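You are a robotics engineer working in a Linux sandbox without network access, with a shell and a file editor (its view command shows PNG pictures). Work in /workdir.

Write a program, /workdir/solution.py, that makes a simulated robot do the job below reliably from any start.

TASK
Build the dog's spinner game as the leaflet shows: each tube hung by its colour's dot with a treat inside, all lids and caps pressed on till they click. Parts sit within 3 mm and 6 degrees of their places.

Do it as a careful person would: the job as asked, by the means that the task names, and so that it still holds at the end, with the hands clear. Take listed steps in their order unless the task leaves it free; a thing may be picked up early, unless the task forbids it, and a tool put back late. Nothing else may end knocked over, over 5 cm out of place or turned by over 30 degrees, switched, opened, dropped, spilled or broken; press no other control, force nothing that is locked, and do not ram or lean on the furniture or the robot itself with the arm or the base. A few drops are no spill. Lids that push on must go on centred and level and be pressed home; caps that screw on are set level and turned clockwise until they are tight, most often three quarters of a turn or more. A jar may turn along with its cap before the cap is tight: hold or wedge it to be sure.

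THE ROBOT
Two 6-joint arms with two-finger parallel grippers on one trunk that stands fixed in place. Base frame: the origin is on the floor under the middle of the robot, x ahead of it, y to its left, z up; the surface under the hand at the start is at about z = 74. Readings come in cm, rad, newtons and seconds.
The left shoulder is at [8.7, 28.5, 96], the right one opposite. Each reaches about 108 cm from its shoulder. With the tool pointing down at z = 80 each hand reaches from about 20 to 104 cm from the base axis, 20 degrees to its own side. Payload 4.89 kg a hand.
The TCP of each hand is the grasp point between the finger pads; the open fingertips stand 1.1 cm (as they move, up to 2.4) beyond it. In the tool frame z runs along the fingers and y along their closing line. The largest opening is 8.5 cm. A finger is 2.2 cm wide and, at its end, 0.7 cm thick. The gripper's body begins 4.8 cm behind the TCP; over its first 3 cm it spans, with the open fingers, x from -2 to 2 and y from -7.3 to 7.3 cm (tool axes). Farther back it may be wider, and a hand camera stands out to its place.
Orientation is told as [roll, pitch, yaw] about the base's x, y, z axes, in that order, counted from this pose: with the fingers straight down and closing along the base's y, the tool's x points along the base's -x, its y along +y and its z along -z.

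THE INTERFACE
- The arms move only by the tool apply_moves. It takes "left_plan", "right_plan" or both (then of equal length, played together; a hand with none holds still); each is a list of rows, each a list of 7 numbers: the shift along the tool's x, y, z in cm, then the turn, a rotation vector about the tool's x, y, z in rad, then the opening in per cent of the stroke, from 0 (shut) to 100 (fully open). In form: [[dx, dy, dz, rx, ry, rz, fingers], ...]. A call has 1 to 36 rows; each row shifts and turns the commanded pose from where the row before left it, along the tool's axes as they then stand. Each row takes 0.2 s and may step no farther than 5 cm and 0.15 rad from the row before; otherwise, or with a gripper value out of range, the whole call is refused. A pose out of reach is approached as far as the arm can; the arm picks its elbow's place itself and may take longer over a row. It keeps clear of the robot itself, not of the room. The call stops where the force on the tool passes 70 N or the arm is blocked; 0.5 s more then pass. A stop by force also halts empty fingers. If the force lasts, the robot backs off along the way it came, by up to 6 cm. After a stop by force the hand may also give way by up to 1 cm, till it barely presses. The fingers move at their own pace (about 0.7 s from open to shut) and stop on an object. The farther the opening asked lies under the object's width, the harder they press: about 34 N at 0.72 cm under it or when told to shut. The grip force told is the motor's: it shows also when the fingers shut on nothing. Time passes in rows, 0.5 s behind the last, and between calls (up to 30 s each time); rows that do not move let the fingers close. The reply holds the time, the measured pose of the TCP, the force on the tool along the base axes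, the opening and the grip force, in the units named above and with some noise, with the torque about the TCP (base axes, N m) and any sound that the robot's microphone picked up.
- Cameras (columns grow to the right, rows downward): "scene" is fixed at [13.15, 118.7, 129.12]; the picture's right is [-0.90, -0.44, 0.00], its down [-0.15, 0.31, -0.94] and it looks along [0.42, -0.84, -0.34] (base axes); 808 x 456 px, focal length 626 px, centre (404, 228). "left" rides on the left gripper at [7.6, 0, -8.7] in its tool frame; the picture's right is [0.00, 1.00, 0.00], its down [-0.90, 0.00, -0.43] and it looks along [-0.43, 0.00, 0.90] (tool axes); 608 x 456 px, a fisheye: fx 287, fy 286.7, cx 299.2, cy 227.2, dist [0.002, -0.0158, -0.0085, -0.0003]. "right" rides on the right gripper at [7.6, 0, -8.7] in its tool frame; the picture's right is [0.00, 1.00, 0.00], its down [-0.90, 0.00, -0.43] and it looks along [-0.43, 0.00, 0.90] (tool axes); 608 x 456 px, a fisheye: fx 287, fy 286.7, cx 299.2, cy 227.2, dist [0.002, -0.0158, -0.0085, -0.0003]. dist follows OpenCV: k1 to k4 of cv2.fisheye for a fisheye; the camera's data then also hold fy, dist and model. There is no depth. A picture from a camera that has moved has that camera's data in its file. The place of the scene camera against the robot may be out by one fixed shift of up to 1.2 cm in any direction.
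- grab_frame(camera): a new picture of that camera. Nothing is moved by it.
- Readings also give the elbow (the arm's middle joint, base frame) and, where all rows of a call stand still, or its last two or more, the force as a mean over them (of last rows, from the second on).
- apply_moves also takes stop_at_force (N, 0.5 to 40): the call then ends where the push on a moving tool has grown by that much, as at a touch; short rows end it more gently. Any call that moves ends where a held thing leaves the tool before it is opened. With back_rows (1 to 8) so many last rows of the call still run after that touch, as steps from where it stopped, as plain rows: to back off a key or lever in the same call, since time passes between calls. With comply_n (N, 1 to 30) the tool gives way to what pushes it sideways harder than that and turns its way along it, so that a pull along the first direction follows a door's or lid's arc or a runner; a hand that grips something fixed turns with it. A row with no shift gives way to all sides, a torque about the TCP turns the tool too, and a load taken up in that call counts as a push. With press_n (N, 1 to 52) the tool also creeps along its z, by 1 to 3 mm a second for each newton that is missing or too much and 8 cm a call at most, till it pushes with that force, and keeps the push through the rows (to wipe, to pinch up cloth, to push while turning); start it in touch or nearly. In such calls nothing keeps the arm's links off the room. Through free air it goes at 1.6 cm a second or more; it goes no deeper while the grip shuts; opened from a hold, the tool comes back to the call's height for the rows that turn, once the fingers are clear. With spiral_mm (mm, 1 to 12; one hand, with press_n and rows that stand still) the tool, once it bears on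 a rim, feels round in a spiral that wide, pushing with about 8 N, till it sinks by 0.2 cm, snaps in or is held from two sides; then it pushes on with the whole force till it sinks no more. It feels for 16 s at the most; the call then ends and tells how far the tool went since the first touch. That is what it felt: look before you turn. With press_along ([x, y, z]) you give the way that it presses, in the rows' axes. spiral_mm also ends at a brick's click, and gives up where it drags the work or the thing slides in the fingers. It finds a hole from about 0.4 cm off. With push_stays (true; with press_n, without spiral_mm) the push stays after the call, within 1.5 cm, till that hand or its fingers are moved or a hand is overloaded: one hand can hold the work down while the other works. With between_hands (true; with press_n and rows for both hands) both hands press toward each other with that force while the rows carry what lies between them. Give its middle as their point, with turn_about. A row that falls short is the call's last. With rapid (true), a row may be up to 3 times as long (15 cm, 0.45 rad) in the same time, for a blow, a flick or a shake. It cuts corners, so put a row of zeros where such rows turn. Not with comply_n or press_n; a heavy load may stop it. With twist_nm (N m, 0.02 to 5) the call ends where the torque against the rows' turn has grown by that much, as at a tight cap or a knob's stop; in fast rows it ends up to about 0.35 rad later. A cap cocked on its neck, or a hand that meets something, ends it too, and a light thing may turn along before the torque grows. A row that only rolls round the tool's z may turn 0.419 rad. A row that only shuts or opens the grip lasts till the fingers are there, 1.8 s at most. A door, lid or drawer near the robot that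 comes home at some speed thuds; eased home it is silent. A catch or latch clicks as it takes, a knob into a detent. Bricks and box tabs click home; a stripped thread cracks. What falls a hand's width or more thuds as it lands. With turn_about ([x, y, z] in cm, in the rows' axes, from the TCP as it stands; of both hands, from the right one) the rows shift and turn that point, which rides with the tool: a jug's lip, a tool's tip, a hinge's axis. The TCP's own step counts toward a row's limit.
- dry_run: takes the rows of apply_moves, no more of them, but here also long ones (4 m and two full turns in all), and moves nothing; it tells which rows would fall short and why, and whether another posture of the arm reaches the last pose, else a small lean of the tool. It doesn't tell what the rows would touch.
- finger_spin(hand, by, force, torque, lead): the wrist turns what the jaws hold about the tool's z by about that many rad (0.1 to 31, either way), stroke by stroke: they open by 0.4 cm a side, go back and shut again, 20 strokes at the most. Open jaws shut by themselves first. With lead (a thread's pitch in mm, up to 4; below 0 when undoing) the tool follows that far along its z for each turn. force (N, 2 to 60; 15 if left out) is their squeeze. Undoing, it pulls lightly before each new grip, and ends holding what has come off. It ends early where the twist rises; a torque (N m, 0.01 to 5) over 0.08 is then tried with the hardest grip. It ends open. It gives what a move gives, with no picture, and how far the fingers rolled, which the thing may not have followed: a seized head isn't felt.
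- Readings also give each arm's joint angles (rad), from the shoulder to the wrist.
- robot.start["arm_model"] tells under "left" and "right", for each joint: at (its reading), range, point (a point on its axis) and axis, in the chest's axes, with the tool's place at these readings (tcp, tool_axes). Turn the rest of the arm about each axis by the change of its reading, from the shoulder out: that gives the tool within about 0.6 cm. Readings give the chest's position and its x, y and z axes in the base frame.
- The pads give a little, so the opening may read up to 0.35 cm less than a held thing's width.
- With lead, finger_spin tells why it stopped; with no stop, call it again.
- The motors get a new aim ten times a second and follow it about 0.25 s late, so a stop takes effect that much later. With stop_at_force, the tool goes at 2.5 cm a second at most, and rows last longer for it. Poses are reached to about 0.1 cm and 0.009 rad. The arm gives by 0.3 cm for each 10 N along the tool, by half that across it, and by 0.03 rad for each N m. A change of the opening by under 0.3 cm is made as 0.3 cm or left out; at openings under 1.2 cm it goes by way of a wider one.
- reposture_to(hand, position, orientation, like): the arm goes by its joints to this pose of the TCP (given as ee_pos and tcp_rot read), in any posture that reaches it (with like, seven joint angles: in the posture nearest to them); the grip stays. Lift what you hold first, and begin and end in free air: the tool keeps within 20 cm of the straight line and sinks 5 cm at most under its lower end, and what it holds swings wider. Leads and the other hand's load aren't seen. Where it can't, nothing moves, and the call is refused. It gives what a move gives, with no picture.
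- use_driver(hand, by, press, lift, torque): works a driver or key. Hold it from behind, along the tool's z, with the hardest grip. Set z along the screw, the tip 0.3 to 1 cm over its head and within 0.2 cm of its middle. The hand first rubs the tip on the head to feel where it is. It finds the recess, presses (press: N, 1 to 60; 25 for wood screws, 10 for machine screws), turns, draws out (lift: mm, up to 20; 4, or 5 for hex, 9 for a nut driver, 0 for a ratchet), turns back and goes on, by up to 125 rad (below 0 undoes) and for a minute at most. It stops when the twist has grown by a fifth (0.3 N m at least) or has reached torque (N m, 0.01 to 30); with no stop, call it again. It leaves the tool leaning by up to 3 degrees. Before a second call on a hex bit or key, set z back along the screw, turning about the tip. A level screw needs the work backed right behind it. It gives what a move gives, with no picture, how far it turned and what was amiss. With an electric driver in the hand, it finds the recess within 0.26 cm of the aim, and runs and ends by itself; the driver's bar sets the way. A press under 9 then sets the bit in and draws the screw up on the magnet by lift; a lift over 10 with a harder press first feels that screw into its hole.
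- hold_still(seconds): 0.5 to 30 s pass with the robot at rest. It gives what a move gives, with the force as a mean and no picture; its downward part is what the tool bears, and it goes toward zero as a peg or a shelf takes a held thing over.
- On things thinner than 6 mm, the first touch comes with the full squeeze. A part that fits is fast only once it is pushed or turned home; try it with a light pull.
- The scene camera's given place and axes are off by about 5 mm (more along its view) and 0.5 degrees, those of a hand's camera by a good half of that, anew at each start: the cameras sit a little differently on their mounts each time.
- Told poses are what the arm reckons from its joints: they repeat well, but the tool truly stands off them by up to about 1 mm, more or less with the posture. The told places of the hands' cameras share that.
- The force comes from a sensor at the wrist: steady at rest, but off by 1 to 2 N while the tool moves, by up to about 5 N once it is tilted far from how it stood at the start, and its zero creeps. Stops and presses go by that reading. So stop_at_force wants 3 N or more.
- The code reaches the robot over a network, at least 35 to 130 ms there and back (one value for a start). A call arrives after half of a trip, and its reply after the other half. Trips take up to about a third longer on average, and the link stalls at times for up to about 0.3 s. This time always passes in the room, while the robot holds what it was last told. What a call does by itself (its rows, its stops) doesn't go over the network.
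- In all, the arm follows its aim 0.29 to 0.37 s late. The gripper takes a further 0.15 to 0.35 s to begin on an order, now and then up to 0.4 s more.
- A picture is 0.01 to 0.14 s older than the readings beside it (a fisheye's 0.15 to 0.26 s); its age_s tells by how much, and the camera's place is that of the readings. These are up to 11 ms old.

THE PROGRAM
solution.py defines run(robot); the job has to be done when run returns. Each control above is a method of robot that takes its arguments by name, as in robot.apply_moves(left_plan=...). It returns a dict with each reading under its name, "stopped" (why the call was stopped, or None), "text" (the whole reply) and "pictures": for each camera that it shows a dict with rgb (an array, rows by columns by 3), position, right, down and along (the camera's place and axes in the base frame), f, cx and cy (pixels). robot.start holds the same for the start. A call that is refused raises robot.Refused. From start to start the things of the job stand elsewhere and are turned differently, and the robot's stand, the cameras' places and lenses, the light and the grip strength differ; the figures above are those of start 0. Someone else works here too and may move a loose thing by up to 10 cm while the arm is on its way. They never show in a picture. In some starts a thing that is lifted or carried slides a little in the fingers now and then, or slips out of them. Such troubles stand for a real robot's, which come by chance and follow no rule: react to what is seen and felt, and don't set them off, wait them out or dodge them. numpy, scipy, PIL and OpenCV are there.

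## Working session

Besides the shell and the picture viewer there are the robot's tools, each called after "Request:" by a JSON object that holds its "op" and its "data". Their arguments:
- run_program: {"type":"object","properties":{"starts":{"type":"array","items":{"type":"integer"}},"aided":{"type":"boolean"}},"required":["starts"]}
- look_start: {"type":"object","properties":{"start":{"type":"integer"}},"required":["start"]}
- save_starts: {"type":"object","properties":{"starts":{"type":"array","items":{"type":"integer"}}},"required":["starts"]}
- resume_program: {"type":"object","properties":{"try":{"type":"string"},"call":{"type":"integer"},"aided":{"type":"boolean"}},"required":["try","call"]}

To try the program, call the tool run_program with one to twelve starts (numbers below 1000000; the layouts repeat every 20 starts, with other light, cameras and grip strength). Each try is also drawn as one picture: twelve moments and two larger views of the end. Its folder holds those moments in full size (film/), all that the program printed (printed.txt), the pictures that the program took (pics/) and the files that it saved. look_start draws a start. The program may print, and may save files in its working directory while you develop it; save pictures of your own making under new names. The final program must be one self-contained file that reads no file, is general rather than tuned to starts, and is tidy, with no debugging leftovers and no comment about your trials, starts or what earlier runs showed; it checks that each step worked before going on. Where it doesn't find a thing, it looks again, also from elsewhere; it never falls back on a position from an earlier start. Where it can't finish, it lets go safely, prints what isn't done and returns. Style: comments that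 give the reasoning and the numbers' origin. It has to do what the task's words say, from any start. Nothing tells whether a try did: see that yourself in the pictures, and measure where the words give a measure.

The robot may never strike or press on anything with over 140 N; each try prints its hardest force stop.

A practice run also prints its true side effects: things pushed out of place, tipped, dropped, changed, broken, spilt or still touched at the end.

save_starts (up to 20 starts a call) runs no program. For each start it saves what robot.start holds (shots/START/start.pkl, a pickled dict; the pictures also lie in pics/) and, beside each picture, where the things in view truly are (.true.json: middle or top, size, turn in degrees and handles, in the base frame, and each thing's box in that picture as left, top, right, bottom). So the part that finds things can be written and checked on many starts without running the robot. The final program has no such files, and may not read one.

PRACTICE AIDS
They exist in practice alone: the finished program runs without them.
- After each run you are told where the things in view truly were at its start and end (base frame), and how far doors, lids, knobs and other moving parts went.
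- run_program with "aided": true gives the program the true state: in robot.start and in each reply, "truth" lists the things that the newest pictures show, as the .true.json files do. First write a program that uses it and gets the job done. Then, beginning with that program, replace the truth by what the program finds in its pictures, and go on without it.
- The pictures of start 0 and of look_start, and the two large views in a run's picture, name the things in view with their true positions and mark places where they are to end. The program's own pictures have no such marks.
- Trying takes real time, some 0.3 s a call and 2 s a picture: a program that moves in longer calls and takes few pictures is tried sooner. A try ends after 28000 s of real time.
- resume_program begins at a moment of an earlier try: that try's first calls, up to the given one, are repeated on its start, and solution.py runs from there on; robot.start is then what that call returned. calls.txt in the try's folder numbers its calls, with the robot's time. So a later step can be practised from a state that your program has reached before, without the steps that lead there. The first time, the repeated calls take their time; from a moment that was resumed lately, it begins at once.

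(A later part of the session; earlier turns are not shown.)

```bash
cd /workdir; cat src/a_geometry.py src/b_vision.py
```

```text
"""Builds the dog's spinner game in the leaflet's order: posts, tubes, treats, lids, caps.

Lengths are in cm, forces in N and angles in rad unless a name says otherwise. A pose is a
4 x 4 matrix. Every part is found with the hand cameras by fitting the edges of its model to
the pictures, and is measured anew by the arm that handles it just before it is touched.
"""
import functools
import itertools
from dataclasses import dataclass

import cv2
import numpy as np
from scipy import ndimage
from scipy.spatial import ConvexHull
from scipy.spatial.transform import Rotation

# ---------------------------------------------------------------------------- poses

DOWN = np.diag([-1.0, 1.0, -1.0])  # the tool's axes at roll = pitch = yaw = 0
DEG = np.pi / 180


def pose(shift=(0, 0, 0), turn=(0, 0, 0)):
    """The pose with this origin and this rotation vector."""
    T = np.eye(4)
    T[:3, :3] = Rotation.from_rotvec(turn).as_matrix()
    T[:3, 3] = shift
    return T


def level(shift, yaw):
    return pose(shift, (0, 0, yaw))


def tool_pose(at, yaw, lean=0.0):
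    """The hand turned by yaw, then leant about its closing line; lean > 0 lowers the camera."""
    T = level(at, yaw) @ pose(turn=(0, -lean, 0))
    T[:3, :3] = T[:3, :3] @ DOWN
    return T


def yaw_and_lean(T):
    """The inverse of tool_pose, for a closing line that is about level."""
    yaw = np.arctan2(-T[0, 1], T[1, 1])
    return yaw, np.arctan2(T[0, 2] * np.cos(yaw) + T[1, 2] * np.sin(yaw), -T[2, 2])


def inverse(T):
    return np.linalg.inv(T)


def carry(T, points):
    return np.asarray(points, float) @ T[:3, :3].T + T[:3, 3]


def raised(T, height):
    return pose((0, 0, height)) @ T


def wrap(angle):
    return (angle + np.pi) % (2 * np.pi) - np.pi


def unit(v):
    return v / (np.linalg.norm(v, axis=-1, keepdims=True) + 1e-12)


def angle_between(a, b):
    return np.arccos(np.clip(a @ b, -1, 1))


def grid(*axes):
    """All combinations of the axes' values, one in each row."""
    return np.stack(np.meshgrid(*axes, indexing='ij'), -1).reshape(-1, len(axes))


# ---------------------------------------------------------------------------- shapes


def box(x, y, z):
    return grid(x, y, z).astype(float)


def circle(radius, z, count=48):
    a = np.arange(count) * 2 * np.pi / count
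    return np.stack([radius * np.cos(a), radius * np.sin(a), z + 0 * a], -1)


def lathe(*profile, count=48):
    """The corners of a round solid from its (radius, z) outline."""
    return np.vstack([circle(radius, z, count) for radius, z in profile])


def rectangle(half_x, half_y, z):
    return np.array([[-half_x, -half_y, z], [half_x, -half_y, z], [half_x, half_y, z], [-half_x, half_y, z]])


class Solid:
    """A convex body, given by its corners."""

    def __init__(self, corners):
        self.corners = np.asarray(corners, float)
        self.hull = ConvexHull(self.corners)
        self.planes = np.unique(self.hull.equations.round(6), axis=0)

    def distance(self, points):
        """How far points lie outside the farthest face; below 0 inside."""
        return (points @ self.planes[:, :3].T + self.planes[:, 3]).max(-1)

    def hides(self, points, eye, margin):
        """Whether the solid, grown by margin, cuts the line from each point to the eye."""
        start = points @ self.planes[:, :3].T + self.planes[:, 3] - margin
        end = self.planes[:, :3] @ eye + self.planes[:, 3] - margin
        crossing = start / (start - end + 1e-12)
        enters = np.where(start > 0, np.where(end > 0, 1, crossing), 0).max(1)
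        leaves = np.where((start <= 0) & (end > 0), crossing, 1).min(1)
        return enters < leaves

    def edges(self):
        """Each edge's two ends and the normals of its two faces."""
        normals = self.hull.equations[:, :3]
        for face, others in enumerate(self.hull.neighbors):
            for k, other in enumerate(others):
                if other > face and normals[face] @ normals[other] < 0.99999:
                    a, b = self.corners[np.delete(self.hull.simplices[face], k)]
                    yield a, b, normals[face], normals[other]


def along(a, b, spacing):
    count = max(1, round(np.linalg.norm(b - a) / spacing))
    return a + ((np.arange(count) + 0.5) / count)[:, None] * (b - a)


class Shape:
    """A union of solids, with marks: closed outlines (hole rims, dots) on faces that look up."""

    def __init__(self, solids, marks=(), spacing=0.2):
        self.solids = [Solid(corners) for corners in solids]
        self.corners = np.vstack([solid.corners for solid in self.solids])
        self.low, self.high = self.corners.min(0), self.corners.max(0)
        self.centre = (self.low + self.high) / 2
        self.radius = np.linalg.norm(self.corners - self.centre, axis=1).max()
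        rows = []
        for solid in self.solids:
            for a, b, n1, n2 in solid.edges():
                points = along(a, b, spacing)
                for other in self.solids:  # where two solids meet flush, no edge shows
                    if other is not solid:
                        points = points[other.distance(points) > 0.01]
                rows += [[p, unit(b - a), n1, n2] for p in points]
        for mark in marks:
            for a, b in zip(mark, np.roll(mark, -1, 0)):
                rows += [[p, unit(b - a), (0, 0, 1), (0, 0, 1)] for p in along(a, b, spacing)]
        self.points, self.tangents, self.n1, self.n2 = np.array(rows).transpose(1, 0, 2)

    def outline(self, eye):
        """Points and tangents of the lines that show from the eye (in the shape's own axes)."""
        ray = eye - self.points
        front1, front2 = (self.n1 * ray).sum(1) > 0, (self.n2 * ray).sum(1) > 0
        bend = (self.n1 * self.n2).sum(1)
        rounded = (bend > 0.8) & (bend < 1)  # a facet of a round face shows only as a silhouette
        shown = (front1 != front2) | (front1 & ~rounded)
        tangents = np.where(rounded[:, None], unit(np.cross(self.n1 + self.n2, ray)), self.tangents)[shown]
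        points = self.points[shown]
        clear = ~self.hides(points, eye, -0.03)
        return points[clear], tangents[clear]

    def hides(self, points, eye, margin):
        ray = eye - points
        nearest = np.clip(((self.centre - points) * ray).sum(1) / (ray * ray).sum(1), 0, 1)
        near = np.linalg.norm(points + nearest[:, None] * ray - self.centre, axis=1) < self.radius + 0.5
        hidden = np.zeros(len(points), bool)
        if near.any():
            hidden[near] = np.any([solid.hides(points[near], eye, margin) for solid in self.solids], 0)
        return hidden


# The game's parts, measured in close pictures. Each origin is the middle of the underside.
# The board's x runs along its slots; posts, tubes and caps are placed with their x along it.
BOARD_TOP = 2.6
SLOT_FLOOR = 1.0
SLOT_X = (-11.7, -3.9, 3.9, 11.7)
DOT_X = (-7.8, 0.0, 7.8)
DOT_Y = -4.6
POST_TOP = 11.2
FORK_FLOOR = 9.0
TUBE_TOP = 9.2
PIN_Z, PIN_RADIUS = 6.0, 0.4
TREAT_RADIUS = 1.1
SKIRT = 1.0  # how far a lid or a cap reaches down over what it closes


def post_solids():
    """Two prongs of full length, their tips bevelled by 1.5 mm, and the web between them."""
    outline = [(0.5, 0), (2.0, 0), (2.1, 0.1), (2.1, POST_TOP - 0.15), (1.95, POST_TOP),
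               (0.65, POST_TOP), (0.5, POST_TOP - 0.15)]
    prong = np.array([(x, y, z) for x in (-0.9, 0.9) for y, z in outline])
    return [prong, prong * [1, -1, 1], box((-0.9, 0.9), (-0.5, 0.5), (0, FORK_FLOOR))]


def cap_solid():
    """A box of 2.5 x 4.9 x 1.7 with its upper edges rounded by 2 mm."""
    rounding = [rectangle(1.05 + 0.2 * np.cos(a), 2.25 + 0.2 * np.cos(a), 1.5 + 0.2 * np.sin(a))
                for a in np.linspace(0, np.pi / 2, 4)]
    return np.vstack([rectangle(1.25, 2.45, 0)] + rounding)


def tube_solids():
    """The tube, and on either side a hub and a pin."""
    stubs = [lathe((radius, 1.9 * side), (radius, reach * side), count=24)[:, [2, 0, 1]] + [0, 0, PIN_Z]
             for side in (1, -1) for radius, reach in ((0.7, 2.95), (PIN_RADIUS, 3.8))]
    return [lathe((2.1, 0), (2.1, TUBE_TOP))] + stubs


SHAPES = {
    'board': Shape([box((-16, 16), (-7, 7), (0, BOARD_TOP))],
                   [rectangle(0.93, 2.13, BOARD_TOP) + [x, 0, 0] for x in SLOT_X]
                   + [circle(1.19, BOARD_TOP, 20) + [x, DOT_Y, 0] for x in DOT_X], spacing=0.5),
    'post': Shape(post_solids()),
    'tube': Shape(tube_solids(), [circle(1.8, TUBE_TOP)]),
    'treat': Shape([lathe(*[(TREAT_RADIUS * np.sin(a), TREAT_RADIUS * (1 - np.cos(a)))
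                            for a in np.linspace(0.1, np.pi - 0.1, 16)], count=32)]),
    'lid': Shape([lathe((2.45, 0), (2.45, 1.3), (2.35, 1.4))], [circle(1.2, 1.4, 36)]),
    'cap': Shape([cap_solid()]),
}

# ---------------------------------------------------------------------------- the hand

STROKE = 8.53
CAMERA = (7.6, 0, -8.7)


def fingertip(opening):
    """How far the fingertips stand beyond the TCP: each swings on a 5.75 cm link as it closes."""
    return 1.1 + np.sqrt(5.75 ** 2 - (3.7 - (STROKE - opening) / 2) ** 2) - 4.4


def hand_solids(opening):
    """The fingers' pads and links and the gripper's body, in the tool's axes."""
    tip, y = fingertip(opening), opening / 2
    pad = np.vstack([box((-1.1, 1.1), (y, y + 0.75), [tip]), box((-1.1, 1.1), (y, y + 1.35), [tip - 3.75])])
    links = np.vstack([box((-1.95, 1.95), (y + 0.1, y + 1.5), [tip - 3.6]),
                       box((-1.4, 1.4), [y + 3.1], [tip - 5.1]),
                       box((-1.95, 1.95), (0.7, max(y + 3.1, 5.5)), [-6.5])])
    body = [box((-2, 2), (-3.75, 3.75), (-5.2, -7)), lathe((3.75, -6.8), (3.75, -14), count=16)]
    return [pad, pad * [1, -1, 1], links, links * [1, -1, 1]] + body


# ---------------------------------------------------------------------------- pictures


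class View:
    """One picture of a hand camera, with where that hand and its fingers stood."""

    def __init__(self, picture, arm):
        self.arm, self.tool = arm, arm.measured()
        self.fingers = [Solid(corners) for corners in hand_solids(arm.opening())]
        self.rgb = np.asarray(picture['rgb'])
        self.focal = np.array([picture['f'], picture['fy']])
        self.centre = np.array([picture['cx'], picture['cy']])
        self.dist = picture['dist']
        axes = np.column_stack([picture['right'], picture['down'], picture['along']])
        self.told = pose(picture['position'], Rotation.from_matrix(axes).as_rotvec())

    def camera(self):
        return self.told @ pose(self.arm.mount[:3], self.arm.mount[3:])

    def pixels(self, points):
        """OpenCV's fisheye model, for points in the camera's axes."""
        r = np.hypot(points[..., 0], points[..., 1]) + 1e-9
        theta = np.arctan2(r, points[..., 2])
        t2, k = np.minimum(theta, 1.3) ** 2, self.dist
        bent = theta * (1 + t2 * (k[0] + t2 * (k[1] + t2 * (k[2] + t2 * k[3]))))
        return points[..., :2] * (bent / r)[..., None] * self.focal + self.centre

    def project(self, points):
        return self.pixels(carry(inverse(self.camera()), points))

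    def framed(self, uv):
        """Within the picture and the lens's circle, which is about one focal length in radius."""
        return ((uv[..., 1] > 3) & (uv[..., 1] < self.rgb.shape[0] - 4)
                & (np.linalg.norm((uv - self.centre) / self.focal, axis=-1) < 0.97))

    def shows(self, points, others):
        """Which points (base frame) are in the picture, behind neither a finger nor another part."""
        eye = self.camera()[:3, 3]
        shown = self.framed(self.project(points))
        to_tool = inverse(self.tool)
        for solid in self.fingers:
            shown &= ~solid.hides(carry(to_tool, points), carry(to_tool, eye), 0.05)
        for shape, T in others:
            shown &= ~shape.hides(carry(inverse(T), points), carry(inverse(T), eye), 0.1)
        return shown

    def colours(self, uv):
        uv = np.asarray(uv, np.float32)
        return cv2.remap(self.rgb.astype(np.float32), uv[..., 0], uv[..., 1], cv2.INTER_CUBIC)


def visible_outline(shape, in_camera, view, others):
    """The pixels of the shape's outline that show, their normals, and their points on the shape."""
    points, tangents = shape.outline(inverse(in_camera)[:3, 3])
    shown = view.shows(carry(view.camera() @ in_camera, points), others)
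    points, tangents = points[shown], tangents[shown]
    uv = view.pixels(carry(in_camera, points))
    return uv, unit(view.pixels(carry(in_camera, points + 0.01 * tangents)) - uv)[:, ::-1] * [1, -1], points


STEP = 0.25  # pixels between the samples across an edge


def edge_strength(view, uv, normals, reach):
    """The change of colour per pixel along each normal, every STEP from -reach to reach."""
    across = np.arange(-reach - 3, reach + 3 + STEP / 2, STEP)
    tangents = normals[:, ::-1] * [1, -1]
    line = uv[:, None] + across[:, None] * normals[:, None]
    colours = np.mean([view.colours(line + k * tangents[:, None]) for k in (-1, 0, 1)], 0)
    slope = ndimage.gaussian_filter1d(colours, 0.7 / STEP, axis=1, order=1) / STEP
    trim = round(3 / STEP)
    return np.linalg.norm(slope, axis=-1)[:, trim:-trim]


EDGE_FLOOR = 4.0  # grey levels per pixel; the cameras' grain stays below this


def nearest_edges(strength, expected, window):
    """For each profile, the offset (pixels) of its best peak near the expected one, or NaN."""
    offsets = (np.arange(strength.shape[1]) - (strength.shape[1] - 1) / 2)[1:-1] * STEP
    left, mid, right = strength[:, :-2], strength[:, 1:-1], strength[:, 2:]
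    miss = (offsets - expected[:, None]) / window
    peaks = (mid > left) & (mid >= right) & (mid > EDGE_FLOOR) & (abs(miss) < 1)
    best = (peaks * np.sqrt(mid) * np.exp(-miss ** 2)).argmax(1)
    rows = np.arange(len(best))
    a, b, c = left[rows, best], mid[rows, best], right[rows, best]
    return np.where(peaks[rows, best], offsets[best] + STEP * (a - c) / (2 * (a - 2 * b + c) - 1e-9), np.nan)


def best_offset(strength, slopes, spread):
    """The change of parameters within +-spread that lays the most model points on edges.

    Trying the whole range keeps the fit from settling on a nearby parallel edge or a shadow.
    """
    score = ndimage.gaussian_filter1d(strength / (strength + 4 * EDGE_FLOOR), 0.6 / STEP, axis=1)
    rows, last = np.arange(len(score))[:, None], score.shape[1] - 1
    random = np.random.default_rng(0)
    leaders = np.zeros((1, len(spread)))
    for scale in (1, 0.3, 0.1):
        tries = leaders[random.integers(len(leaders), size=1500)]
        tries = np.vstack([leaders, tries + random.uniform(-scale, scale, tries.shape) * spread])
        index = np.clip(np.rint(slopes @ tries.T / STEP + last / 2), 0, last).astype(int)
        leaders = tries[np.argsort(-score[rows, index].mean(0))[:8]]
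    return leaders[0]


def align(shape, views, placed, spread, others=(), stiff=1.0):
    """Fits parameters so that the shape's outline lies on the edges in the views.

    placed(parameters, view) gives the shape's pose in the view's camera axes. The parameters
    start at 0 and are sought within about +-spread. Gives them, and the share of the visible
    outline that lies on an edge in each view (NaN where too little of it shows).
    """
    spread = np.asarray(spread, float)
    d = np.zeros(len(spread))
    for search, window in ((1, 2.0), (0.3, 1.5), (0, 1.2)):
        strengths, slopes = [], []
        for view in views:
            uv, normals, points = visible_outline(shape, placed(d, view), view, others)
            slopes.append(np.column_stack([
                ((view.pixels(carry(placed(d + 1e-4 * e, view), points)) - uv) * normals).sum(1) / 1e-4
                for e in np.eye(len(d))]))
            strengths.append((view, uv, normals))
        counts = [len(s) for s in slopes]
        slopes = np.vstack(slopes)
        if len(slopes) < 12:
            return d, np.full(len(views), np.nan)
        reach = int(min(40, search * np.linalg.norm(slopes * spread, axis=1).max())) + 3
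        strength = np.vstack([edge_strength(view, uv, normals, reach) for view, uv, normals in strengths if len(uv)])
        few = slice(None, None, 1 + len(slopes) // 500)
        change = best_offset(strength[few], slopes[few], search * spread) if search else 0 * d
        found = nearest_edges(strength, slopes @ change, window)
        J, r = slopes[np.isfinite(found)], found[np.isfinite(found)]
        # Neighbouring points err alike, so each counts as if it were good to only 2 pixels.
        prior = np.diag((2.0 * stiff / spread) ** 2)
        for _ in range(6):
            weight = 1 / (1 + ((r - J @ change) / (window / 3)) ** 2)
            change = np.linalg.solve(J.T * weight @ J + prior, J.T * weight @ r - prior @ d)
        d = d + change
    on_edge = np.split(abs(found - slopes @ change) < 0.8, np.cumsum(counts)[:-1])
    return d, np.array([hits.mean() if len(hits) >= 12 else np.nan for hits in on_edge])


def fit(shape, T, views, spread, others=(), about=None, stiff=1.0):
    """The pose near T that fits the views, and the mean share of its outline that was found.

    spread is how far it may be off: three shifts and three turns in the axes of the pose
    `about` (the shape's own if left out); 0 holds that one fixed.
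    """
    about = T if about is None else about
    free = np.flatnonzero(spread)
    rest = inverse(about) @ T

    def moved(d):
        change = np.zeros(6)
        change[free] = d
        return about @ pose(change[:3], change[3:]) @ rest

    to_camera = {view: inverse(view.camera()) for view in views}
    d, support = align(shape, views, lambda d, view: to_camera[view] @ moved(d), np.array(spread)[free], others, stiff)
    return moved(d), np.nanmean(support) if np.isfinite(support).any() else np.nan


def calibrate(arm, views, T, others):
    """Finds how the arm's camera sits on its mount from views of the board; gives the board's pose."""
    def moved(d):
        return T @ level(d[:3], d[3])

    def placed(d, view):
        mount = arm.mount + d[4:]
        return inverse(view.told @ pose(mount[:3], mount[3:])) @ moved(d)

    # The cameras' told places are off by about 3 mm (more along the view) and 0.3 degrees.
    spread = [0.3, 0.3, 0.15, 0.015, 0.3, 0.3, 0.5, 0.008, 0.008, 0.008]
    d, support = align(SHAPES['board'], views, placed, spread, others)
    arm.mount = arm.mount + d[4:]
    return moved(d), np.nanmean(support)
```

```bash
cd /workdir; cat src/c_finding.py src/d_arm.py
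```

```text
# ---------------------------------------------------------------------------- finding things

UNSEEN, GREY, WHITE, BROWN, RED, YELLOW, BLUE, GREEN, OTHER = range(9)
CELL = 0.4
# The part of the room that the arms can reach with the hand pointing down.
XS, YS = np.arange(28, 108, CELL), np.arange(-72, 64, CELL)


def tints(rgb):
    """ln(red / green) and ln(blue / green): unlike brightness, these hardly change with shade."""
    logs = np.log(np.maximum(rgb, 0) + 6.0)
    return logs[..., [0, 2]] - logs[..., [1]]


def table_tint(views, table):
    """One camera's colour cast: the commonest tint in front of the robot is the grey table's."""
    points = grid(np.arange(45, 86), np.arange(-40, 31), [table])
    found = np.vstack([tints(view.colours(view.project(points)[None])[0][view.shows(points, ())]) for view in views])
    counts, u, v = np.histogram2d(*found.T, bins=120, range=[(-0.6, 0.6)] * 2)
    i, j = np.unravel_index(ndimage.gaussian_filter(counts, 3).argmax(), counts.shape)
    return np.array([u[i], v[j]]) + 0.005


def colour_classes(view):
    """Each pixel's class. The limits lie midway between the tints measured on the things."""
    rgb = cv2.GaussianBlur(view.rgb.astype(np.float32), (0, 0), 0.7)
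    u, v = np.moveaxis(tints(rgb) - view.arm.cast, -1, 0)
    u = np.where(rgb[..., 0] > 248, np.maximum(u, 0.06), u)  # a clipped channel reads too low
    v = np.where(rgb[..., 2] > 248, np.maximum(v, 0), v)
    green = np.ascontiguousarray(view.rgb[..., 1])
    neutral = (abs(u) < 0.1) & (abs(v) < 0.14)
    bright = rgb[..., 1] > 1.17 * cv2.medianBlur(green, 81)  # against the table around it
    classes = np.select(
        [u > 0.62, (v < -0.68) & (u > -0.2), (u < -0.15) & (v > 0.15), (u < -0.25) & (v < -0.15),
         neutral & bright, neutral, (u > 0.05) & (v < -0.12)],
        [RED, YELLOW, BLUE, GREEN, WHITE, GREY, BROWN], OTHER).astype(np.uint8)
    for solid in view.fingers:
        edges = np.vstack([np.linspace(a, b, 8) for a, b, _, _ in solid.edges()])
        corners = cv2.convexHull(view.project(carry(view.tool, edges)).astype(np.int32))
        cv2.fillConvexPoly(classes, corners, UNSEEN)
    pixels = grid(*map(np.arange, classes.shape))[:, ::-1]
    classes[~view.framed(pixels).reshape(classes.shape)] = UNSEEN
    return classes


def sample(image, uv):
    uv = np.asarray(uv, np.float32)
    return cv2.remap(image, uv[..., 0], uv[..., 1], cv2.INTER_NEAREST)


def shifted(layer, offset):
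    """The map whose value at each cell is the layer's at that cell plus the offset."""
    M = np.array([[1, 0, -offset[1] / CELL], [0, 1, -offset[0] / CELL]])
    return cv2.warpAffine(layer, M, layer.shape[::-1])


# Points that lie within each part, where every picture must show its colour, and points just
# beside it, which many pictures see past. A lid's sides are as dark as the table; its top counts.
PROBES = {
    'board': (grid(np.linspace(-15, 15, 9), (-6, 3.5, 6), [2.5]),
              np.vstack([grid(np.linspace(-15, 15, 9), (-8.5, 8.5), [2.5]), grid((-17.5, 17.5), (-5, 0, 5), [2.5])])),
    'post': (grid((-0.6, 0.6), (-1.7, 1.7), (1, 4, 7, 10.5)),
             np.vstack([grid((-1.7, 1.7), (-1.5, 1.5), (1, 7, 10.5)), grid([0], (-2.9, 2.9), (1, 7, 10.5))])),
    'tube': (np.vstack([lathe((1.6, 1), (1.6, 4), (1.6, 8.5), count=6), grid((-2.6, -2.3, 2.3, 2.6), [0], [6])]),
             np.vstack([lathe((3, 1), (3, 8.5), count=6), grid([0], (-2.6, 2.6), [6])])),
    'treat': (np.vstack([circle(0.6, 1, 6), [[0, 0, 1]]]), circle(1.9, 1, 8)),
    'lid': (circle(1.8, 1.5, 12), np.vstack([circle(3.3, 1.5, 8), circle(0.4, 1.5, 4)])),
    'cap': (grid((-0.8, 0.8), (-2, 0, 2), (0.5, 1.5)),
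            np.vstack([grid((-2, 2), (-1.8, 0, 1.8), [1.5]), grid((-0.6, 0.6), (-3.2, 3.2), [1.5])])),
}
ROUND = ('treat', 'lid')


def turned_to_pins(T, views, others):
    """The tube's pose, turned about its axis to where its hubs and pins show best."""
    def score(turn):
        tried = T @ level((0, 0, 0), turn)
        strengths = [0.0]
        for view in views:
            in_camera = inverse(view.camera()) @ tried
            uv, normals, points = visible_outline(SHAPES['tube'], in_camera, view, others)
            stubs = abs(points[:, 0]) > 2.2
            if stubs.any():
                strengths.extend(edge_strength(view, uv[stubs], normals[stubs], 0.5).max(1))
        return np.mean(np.sqrt(strengths))

    return T @ level((0, 0, 0), max(np.arange(-90, 90, 5) * DEG, key=score))


class Survey:
    """Pictures from all over the table, merged into level maps of what colour is where."""

    def __init__(self, views, table):
        self.views, self.table = views, table
        self.classes = {view: colour_classes(view) for view in views}
        self.layers = {}

    def cell_pixels(self, view, height):
        return view.project(grid(XS, YS, [self.table + height])).reshape(len(XS), len(YS), 2)

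    def share(self, colour, height):
        """For each cell at this height, the share of the pictures that show the colour there."""
        height = round(height * 2) / 2
        if height not in self.layers:
            self.layers[height] = np.array([sample(self.classes[view], self.cell_pixels(view, height))
                                            for view in self.views])
        layer = self.layers[height]
        return ((layer == colour).sum(0) / ((layer != UNSEEN).sum(0) + 0.3)).astype(np.float32)

    def table_top(self):
        """The cells of the table: the hull of the grey patches over 100 cm2, and a 2 cm wooden rim."""
        patches, _ = ndimage.label(ndimage.binary_opening(self.share(GREY, 0) > 0.5, iterations=2))
        cells = np.argwhere((patches > 0) & (np.bincount(patches.ravel())[patches] * CELL ** 2 > 100))
        top = np.zeros(patches.shape, np.uint8)
        cv2.fillConvexPoly(top, cv2.convexHull(cells[:, ::-1].astype(np.int32)), 1)
        return ndimage.binary_dilation(top, iterations=round(2 / CELL))

    def clutter(self):
        """Cells where hardly a picture shows the table or its rim: something stands there."""
        bare = self.share(GREY, 0) + self.share(BROWN, 0)
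        return ndimage.binary_opening(bare < 0.15) & self.table_top()

    def candidates(self, kind, colour, rest, area, count):
        """The likeliest poses of a part that lies in the area in the way that `rest` gives."""
        inside, beside = (carry(rest, points) for points in PROBES[kind])
        probes = [(p, 1 / len(inside)) for p in inside] + [(p, -0.8 / len(beside)) for p in beside]
        shares = {z: self.share(colour, z) for z in {p[2] for p, _ in probes}}
        still = kind in ROUND and abs(rest[2, 2]) > 0.9
        yaws = np.arange(0, 1 if still else 180 if rest[2, 2] > 0.9 else 360, 5 if kind == 'board' else 10) * DEG
        scores = np.array([sum(weight * shifted(shares[p[2]], carry(level((0, 0, 0), yaw), p)) for p, weight in probes)
                           for yaw in yaws])
        best = scores.max(0) * area
        peaks = np.argwhere((best == ndimage.maximum_filter(best, 7)) & (best > 0.2))
        peaks = sorted(peaks, key=lambda cell: -best[tuple(cell)])[:count]
        return [level((XS[i], YS[j], self.table), yaws[scores[:, i, j].argmax()]) @ rest for i, j in peaks]

    def judge(self, kind, colour, T, others):
        """Fits a candidate to its nearest pictures. Gives its pose and a grade from 0 to 1."""
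        shape, probes = SHAPES[kind], PROBES[kind][0]
        middle = carry(T, shape.centre)
        views = [view for view in self.views if view.shows(carry(T, probes), others).mean() > 0.6]
        views = sorted(views, key=lambda view: np.linalg.norm(view.camera()[:3, 3] - middle))[:4]
        if not views:
            return T, 0.0
        turn = 0 if kind in ROUND and abs(T[2, 2]) > 0.9 else 0.4 / shape.radius + 0.05
        T, support = fit(shape, T, views, (0.6, 0.6, 0, 0, 0, turn), others, about=level(middle, 0))
        if kind == 'tube' and support > 0.4:
            T, support = fit(shape, turned_to_pins(T, views, others), views, (0.3, 0.3, 0, 0, 0, 0.05), others,
                             about=level(middle, 0))
        points = carry(T, probes)
        seen = np.concatenate([sample(self.classes[view], view.project(points)[None])[0][view.shows(points, others)]
                               for view in views] + [[OTHER]])
        return T, np.nan_to_num(support) * np.mean(seen == colour)

    def wall(self, board):
        """The x of the card stands' foot: a long step from grey to white behind the board."""
        layers = []
        for view in self.views:
            uv = self.cell_pixels(view, 0)
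            neutral = np.isin(sample(self.classes[view], uv), (GREY, WHITE))
            shade = np.where(neutral, np.log(view.colours(uv)[..., 1].clip(1)), np.nan)
            layers.append((shade[3:] - shade[:-3]).clip(-0.3, 0.3)[:, abs(YS - board[1, 3]) < 40])
        layers = np.array(layers)
        step = (np.nansum(layers, 0) / np.isfinite(layers).sum(0).clip(1)).mean(1) * (XS[3:] > board[0, 3] + 7)
        return XS[step.argmax() + 1] if step.max() > 0.05 else XS[-1]


# ---------------------------------------------------------------------------- the arms


class Setback(Exception):
    """A step did not work or something is not where it was. The table is looked over anew."""


class Arm:
    """One arm. The robot's rows are relative, so this keeps track of the pose that it aims at."""

    def __init__(self, robot, name):
        self.robot, self.name = robot, name
        self.side = 1 if name == 'left' else -1
        self.readings = robot.start
        self.aim = self.measured()
        self.asked = self.opening()
        self.heard = ''
        self.mount = np.zeros(6)  # how the camera stands off its told pose
        self.cast = np.zeros(2)  # the camera's colour cast
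        self.load = self.load_pose = None  # the part in the fingers, and its pose in the tool's axes
        self.base = np.array(robot.start['arm_model'][name]['point'][0]) + robot.start['chest position']

    def measured(self):
        T = pose(self.readings[self.name + '_ee_pos'])
        T[:3, :3] = Rotation.from_euler('xyz', self.readings[self.name + '_tcp_rot']).as_matrix() @ DOWN
        return T

    def opening(self):
        return self.readings[self.name + '_opening']

    def squeeze(self):
        return self.readings[self.name + '_grip_force']

    def force(self):
        return np.array(self.readings.get(self.name + '_mean force', self.readings[self.name + '_ft_force']))

    def look(self):
        return View(self.robot.grab_frame(camera=self.name)['pictures'][self.name], self)

    # The lengths below are those of robot.start['arm_model']: the wrist's centre lies 24.2 behind
    # the TCP, 13.3 beside the arm's plane and 10 beyond the forearm; the two long links make 81.7.

    def bearing(self, T):
        """The direction of the arm's plane, and the wrist's centre as seen from the shoulder."""
        wrist = T[:3, 3] - 24.2 * T[:3, 2] - self.base
        aside = np.arcsin(min(1, 13.3 / np.hypot(*wrist[:2])))
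        return np.arctan2(wrist[1], wrist[0]) + self.side * aside, wrist

    def slack(self, T):
        """By how many cm the arm could stretch farther in this pose; below 0 if it can't take it."""
        bearing, wrist = self.bearing(T)
        if abs(wrap(yaw_and_lean(T)[0] - bearing)) > 163 * DEG:  # the last joint ends at 175
            return -1.0
        normal = np.array([-np.sin(bearing), np.cos(bearing), 0])
        forearm = wrist - (wrist @ normal) * normal - 10 * unit(np.cross(T[:3, 2], normal))
        return 80.5 - np.linalg.norm(forearm)

    def between(self, start, goal, step):
        """Poses along a straight line. The hand turns the way round that its last joint allows."""
        ends = []
        for T in (start, goal):
            (yaw, lean), bearing = yaw_and_lean(T), self.bearing(T)[0]
            ends.append(np.array([*T[:3, 3], bearing + wrap(yaw - bearing), lean]))
        change = ends[1] - ends[0]
        count = int(np.ceil(max(np.linalg.norm(change[:3]) / step, np.linalg.norm(change[3:]) / 0.12, 1)))
        inner = [ends[0] + change * k / count for k in range(1, count)]
        return [tool_pose(p[:3], p[3], p[4]) for p in inner] + [goal]

    def move(self, *goals, opening=None, step=4.0, touch=None):
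        """Goes through the poses. Gives why it stopped early, or None.

        With touch, it goes slowly and stops where the push on the tool has grown by that much.
        """
        if opening is not None:
            self.asked = float(np.clip(opening, 0, STROKE))
        poses = [self.aim]
        for goal in goals:
            poses += self.between(poses[-1], goal, step)
        poses += [poses[-1]] * 2  # the arm follows 0.35 s late; two still rows let it arrive
        options = {'stop_at_force': touch} if touch else {}
        self.heard = ''
        for first in range(0, len(poses) - 1, 36):
            stretch = poses[first:first + 37]
            steps = [inverse(a) @ b for a, b in zip(stretch, stretch[1:])]
            rows = [np.round([*T[:3, 3], *Rotation.from_matrix(T[:3, :3]).as_rotvec(), 100 * self.asked / STROKE], 6)
                    .tolist() for T in steps]
            self.readings = self.robot.apply_moves(**{self.name + '_plan': rows}, **options)
            self.heard += str(self.readings.get('heard') or '')
            self.aim = stretch[-1]
            if self.readings['stopped']:
                self.aim = self.measured()
                return self.readings['stopped']
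        return None

    def feel_in(self):
        """Feels round in a spiral, pressing straight down, until the load sinks into its seat."""
        still = [0.0] * 6 + [100 * self.asked / STROKE]
        self.readings = self.robot.apply_moves(**{self.name + '_plan': [still] * 2}, press_n=10, spiral_mm=5,
                                               press_along=(-self.aim[2, :3]).round(6).tolist())
        self.heard = str(self.readings.get('heard') or '')
        self.aim = self.measured()

    def go(self, *goals, **how):
        """A move through free air that has to arrive."""
        stopped = self.move(*goals, **how)
        miss = inverse(self.aim) @ self.measured()
        # Poses are reached to 1 mm and 0.009 rad; beyond that it is the tracked aim that is off.
        if np.linalg.norm(miss[:3, 3]) > 0.15 or Rotation.from_matrix(miss[:3, :3]).magnitude() > 0.012:
            self.aim = self.measured()
        if stopped or np.linalg.norm(miss[:3, 3]) > 1.5:
            raise Setback(f'the {self.name} arm did not arrive: {stopped}')


# ---------------------------------------------------------------------------- free space

FINE = 0.2
MARGINS = (0.2, 0.4, 0.8, 1.4, 2.2)
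STAND_HEIGHT, STAND_SLOPE = 27.0, 5.3  # the steeper card stand's top is 5 cm behind its foot
CLUTTER_HEIGHT = 2.5  # the other kits' pieces on the table are about 2 cm high


@functools.lru_cache(maxsize=None)
def hand_points(opening):
    """Points on the fingers, the gripper, its camera and the wrist, in the tool's axes."""
    behind = [box((3, 9.6), (-2.2, 2.2), (-7.2, -12.5)), lathe((4.5, -14), (5.5, -29), count=12)]
    points = []
    for k, corners in enumerate(hand_solids(opening) + behind):
        faces = corners[ConvexHull(corners).simplices]
        points += [corners] + [along(face[i - 1], face[i], 0.5 if k < 2 else 1.5) for face in faces for i in range(3)]
    return np.unique(np.vstack(points).round(2), axis=0)


class Room:
    """A map of how high things stand. What is clear of it at one height is clear straight above."""

    def __init__(self, things, clutter, wall, table):
        self.table = table
        size = (round(len(YS) * CELL / FINE), round(len(XS) * CELL / FINE))
        heights = CLUTTER_HEIGHT * cv2.resize(clutter.astype(np.float32), size)
        x = XS[0] + FINE * np.arange(size[1])
        heights = np.maximum(heights, ((x - wall + 0.5) * STAND_SLOPE).clip(0, STAND_HEIGHT)[:, None]).astype(np.float32)
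        solids = [carry(T, solid.corners) for shape, T in things for solid in shape.solids]
        for corners in solids:
            footprint = np.zeros(heights.shape, np.float32)
            outline = cv2.convexHull(np.column_stack(self.cells(corners, heights.shape)[::-1]).astype(np.int32))
            cv2.fillConvexPoly(footprint, outline, float(corners[:, 2].max() - table))
            heights = np.maximum(heights, footprint)
        disks = [cv2.getStructuringElement(cv2.MORPH_ELLIPSE, (2 * round(m / FINE) + 1,) * 2) for m in MARGINS]
        self.heights = np.array([cv2.dilate(heights, disk) for disk in disks])

    @staticmethod
    def cells(points, shape):
        cells = np.rint((points[:, :2] - [XS[0], YS[0]]) / FINE).astype(int)
        return cells[:, 0].clip(0, shape[0] - 1), cells[:, 1].clip(0, shape[1] - 1)

    def clearance(self, points):
        """How many of the MARGINS the points keep from everything; 0 if they touch."""
        i, j = self.cells(points, self.heights.shape[1:])
        return int((points[:, 2] - self.table > self.heights[:, i, j] + 0.15).all(1).sum())

    def hand_clearance(self, T, *openings):
        return self.clearance(carry(T, np.vstack([hand_points(round(opening, 1)) for opening in openings])))
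```

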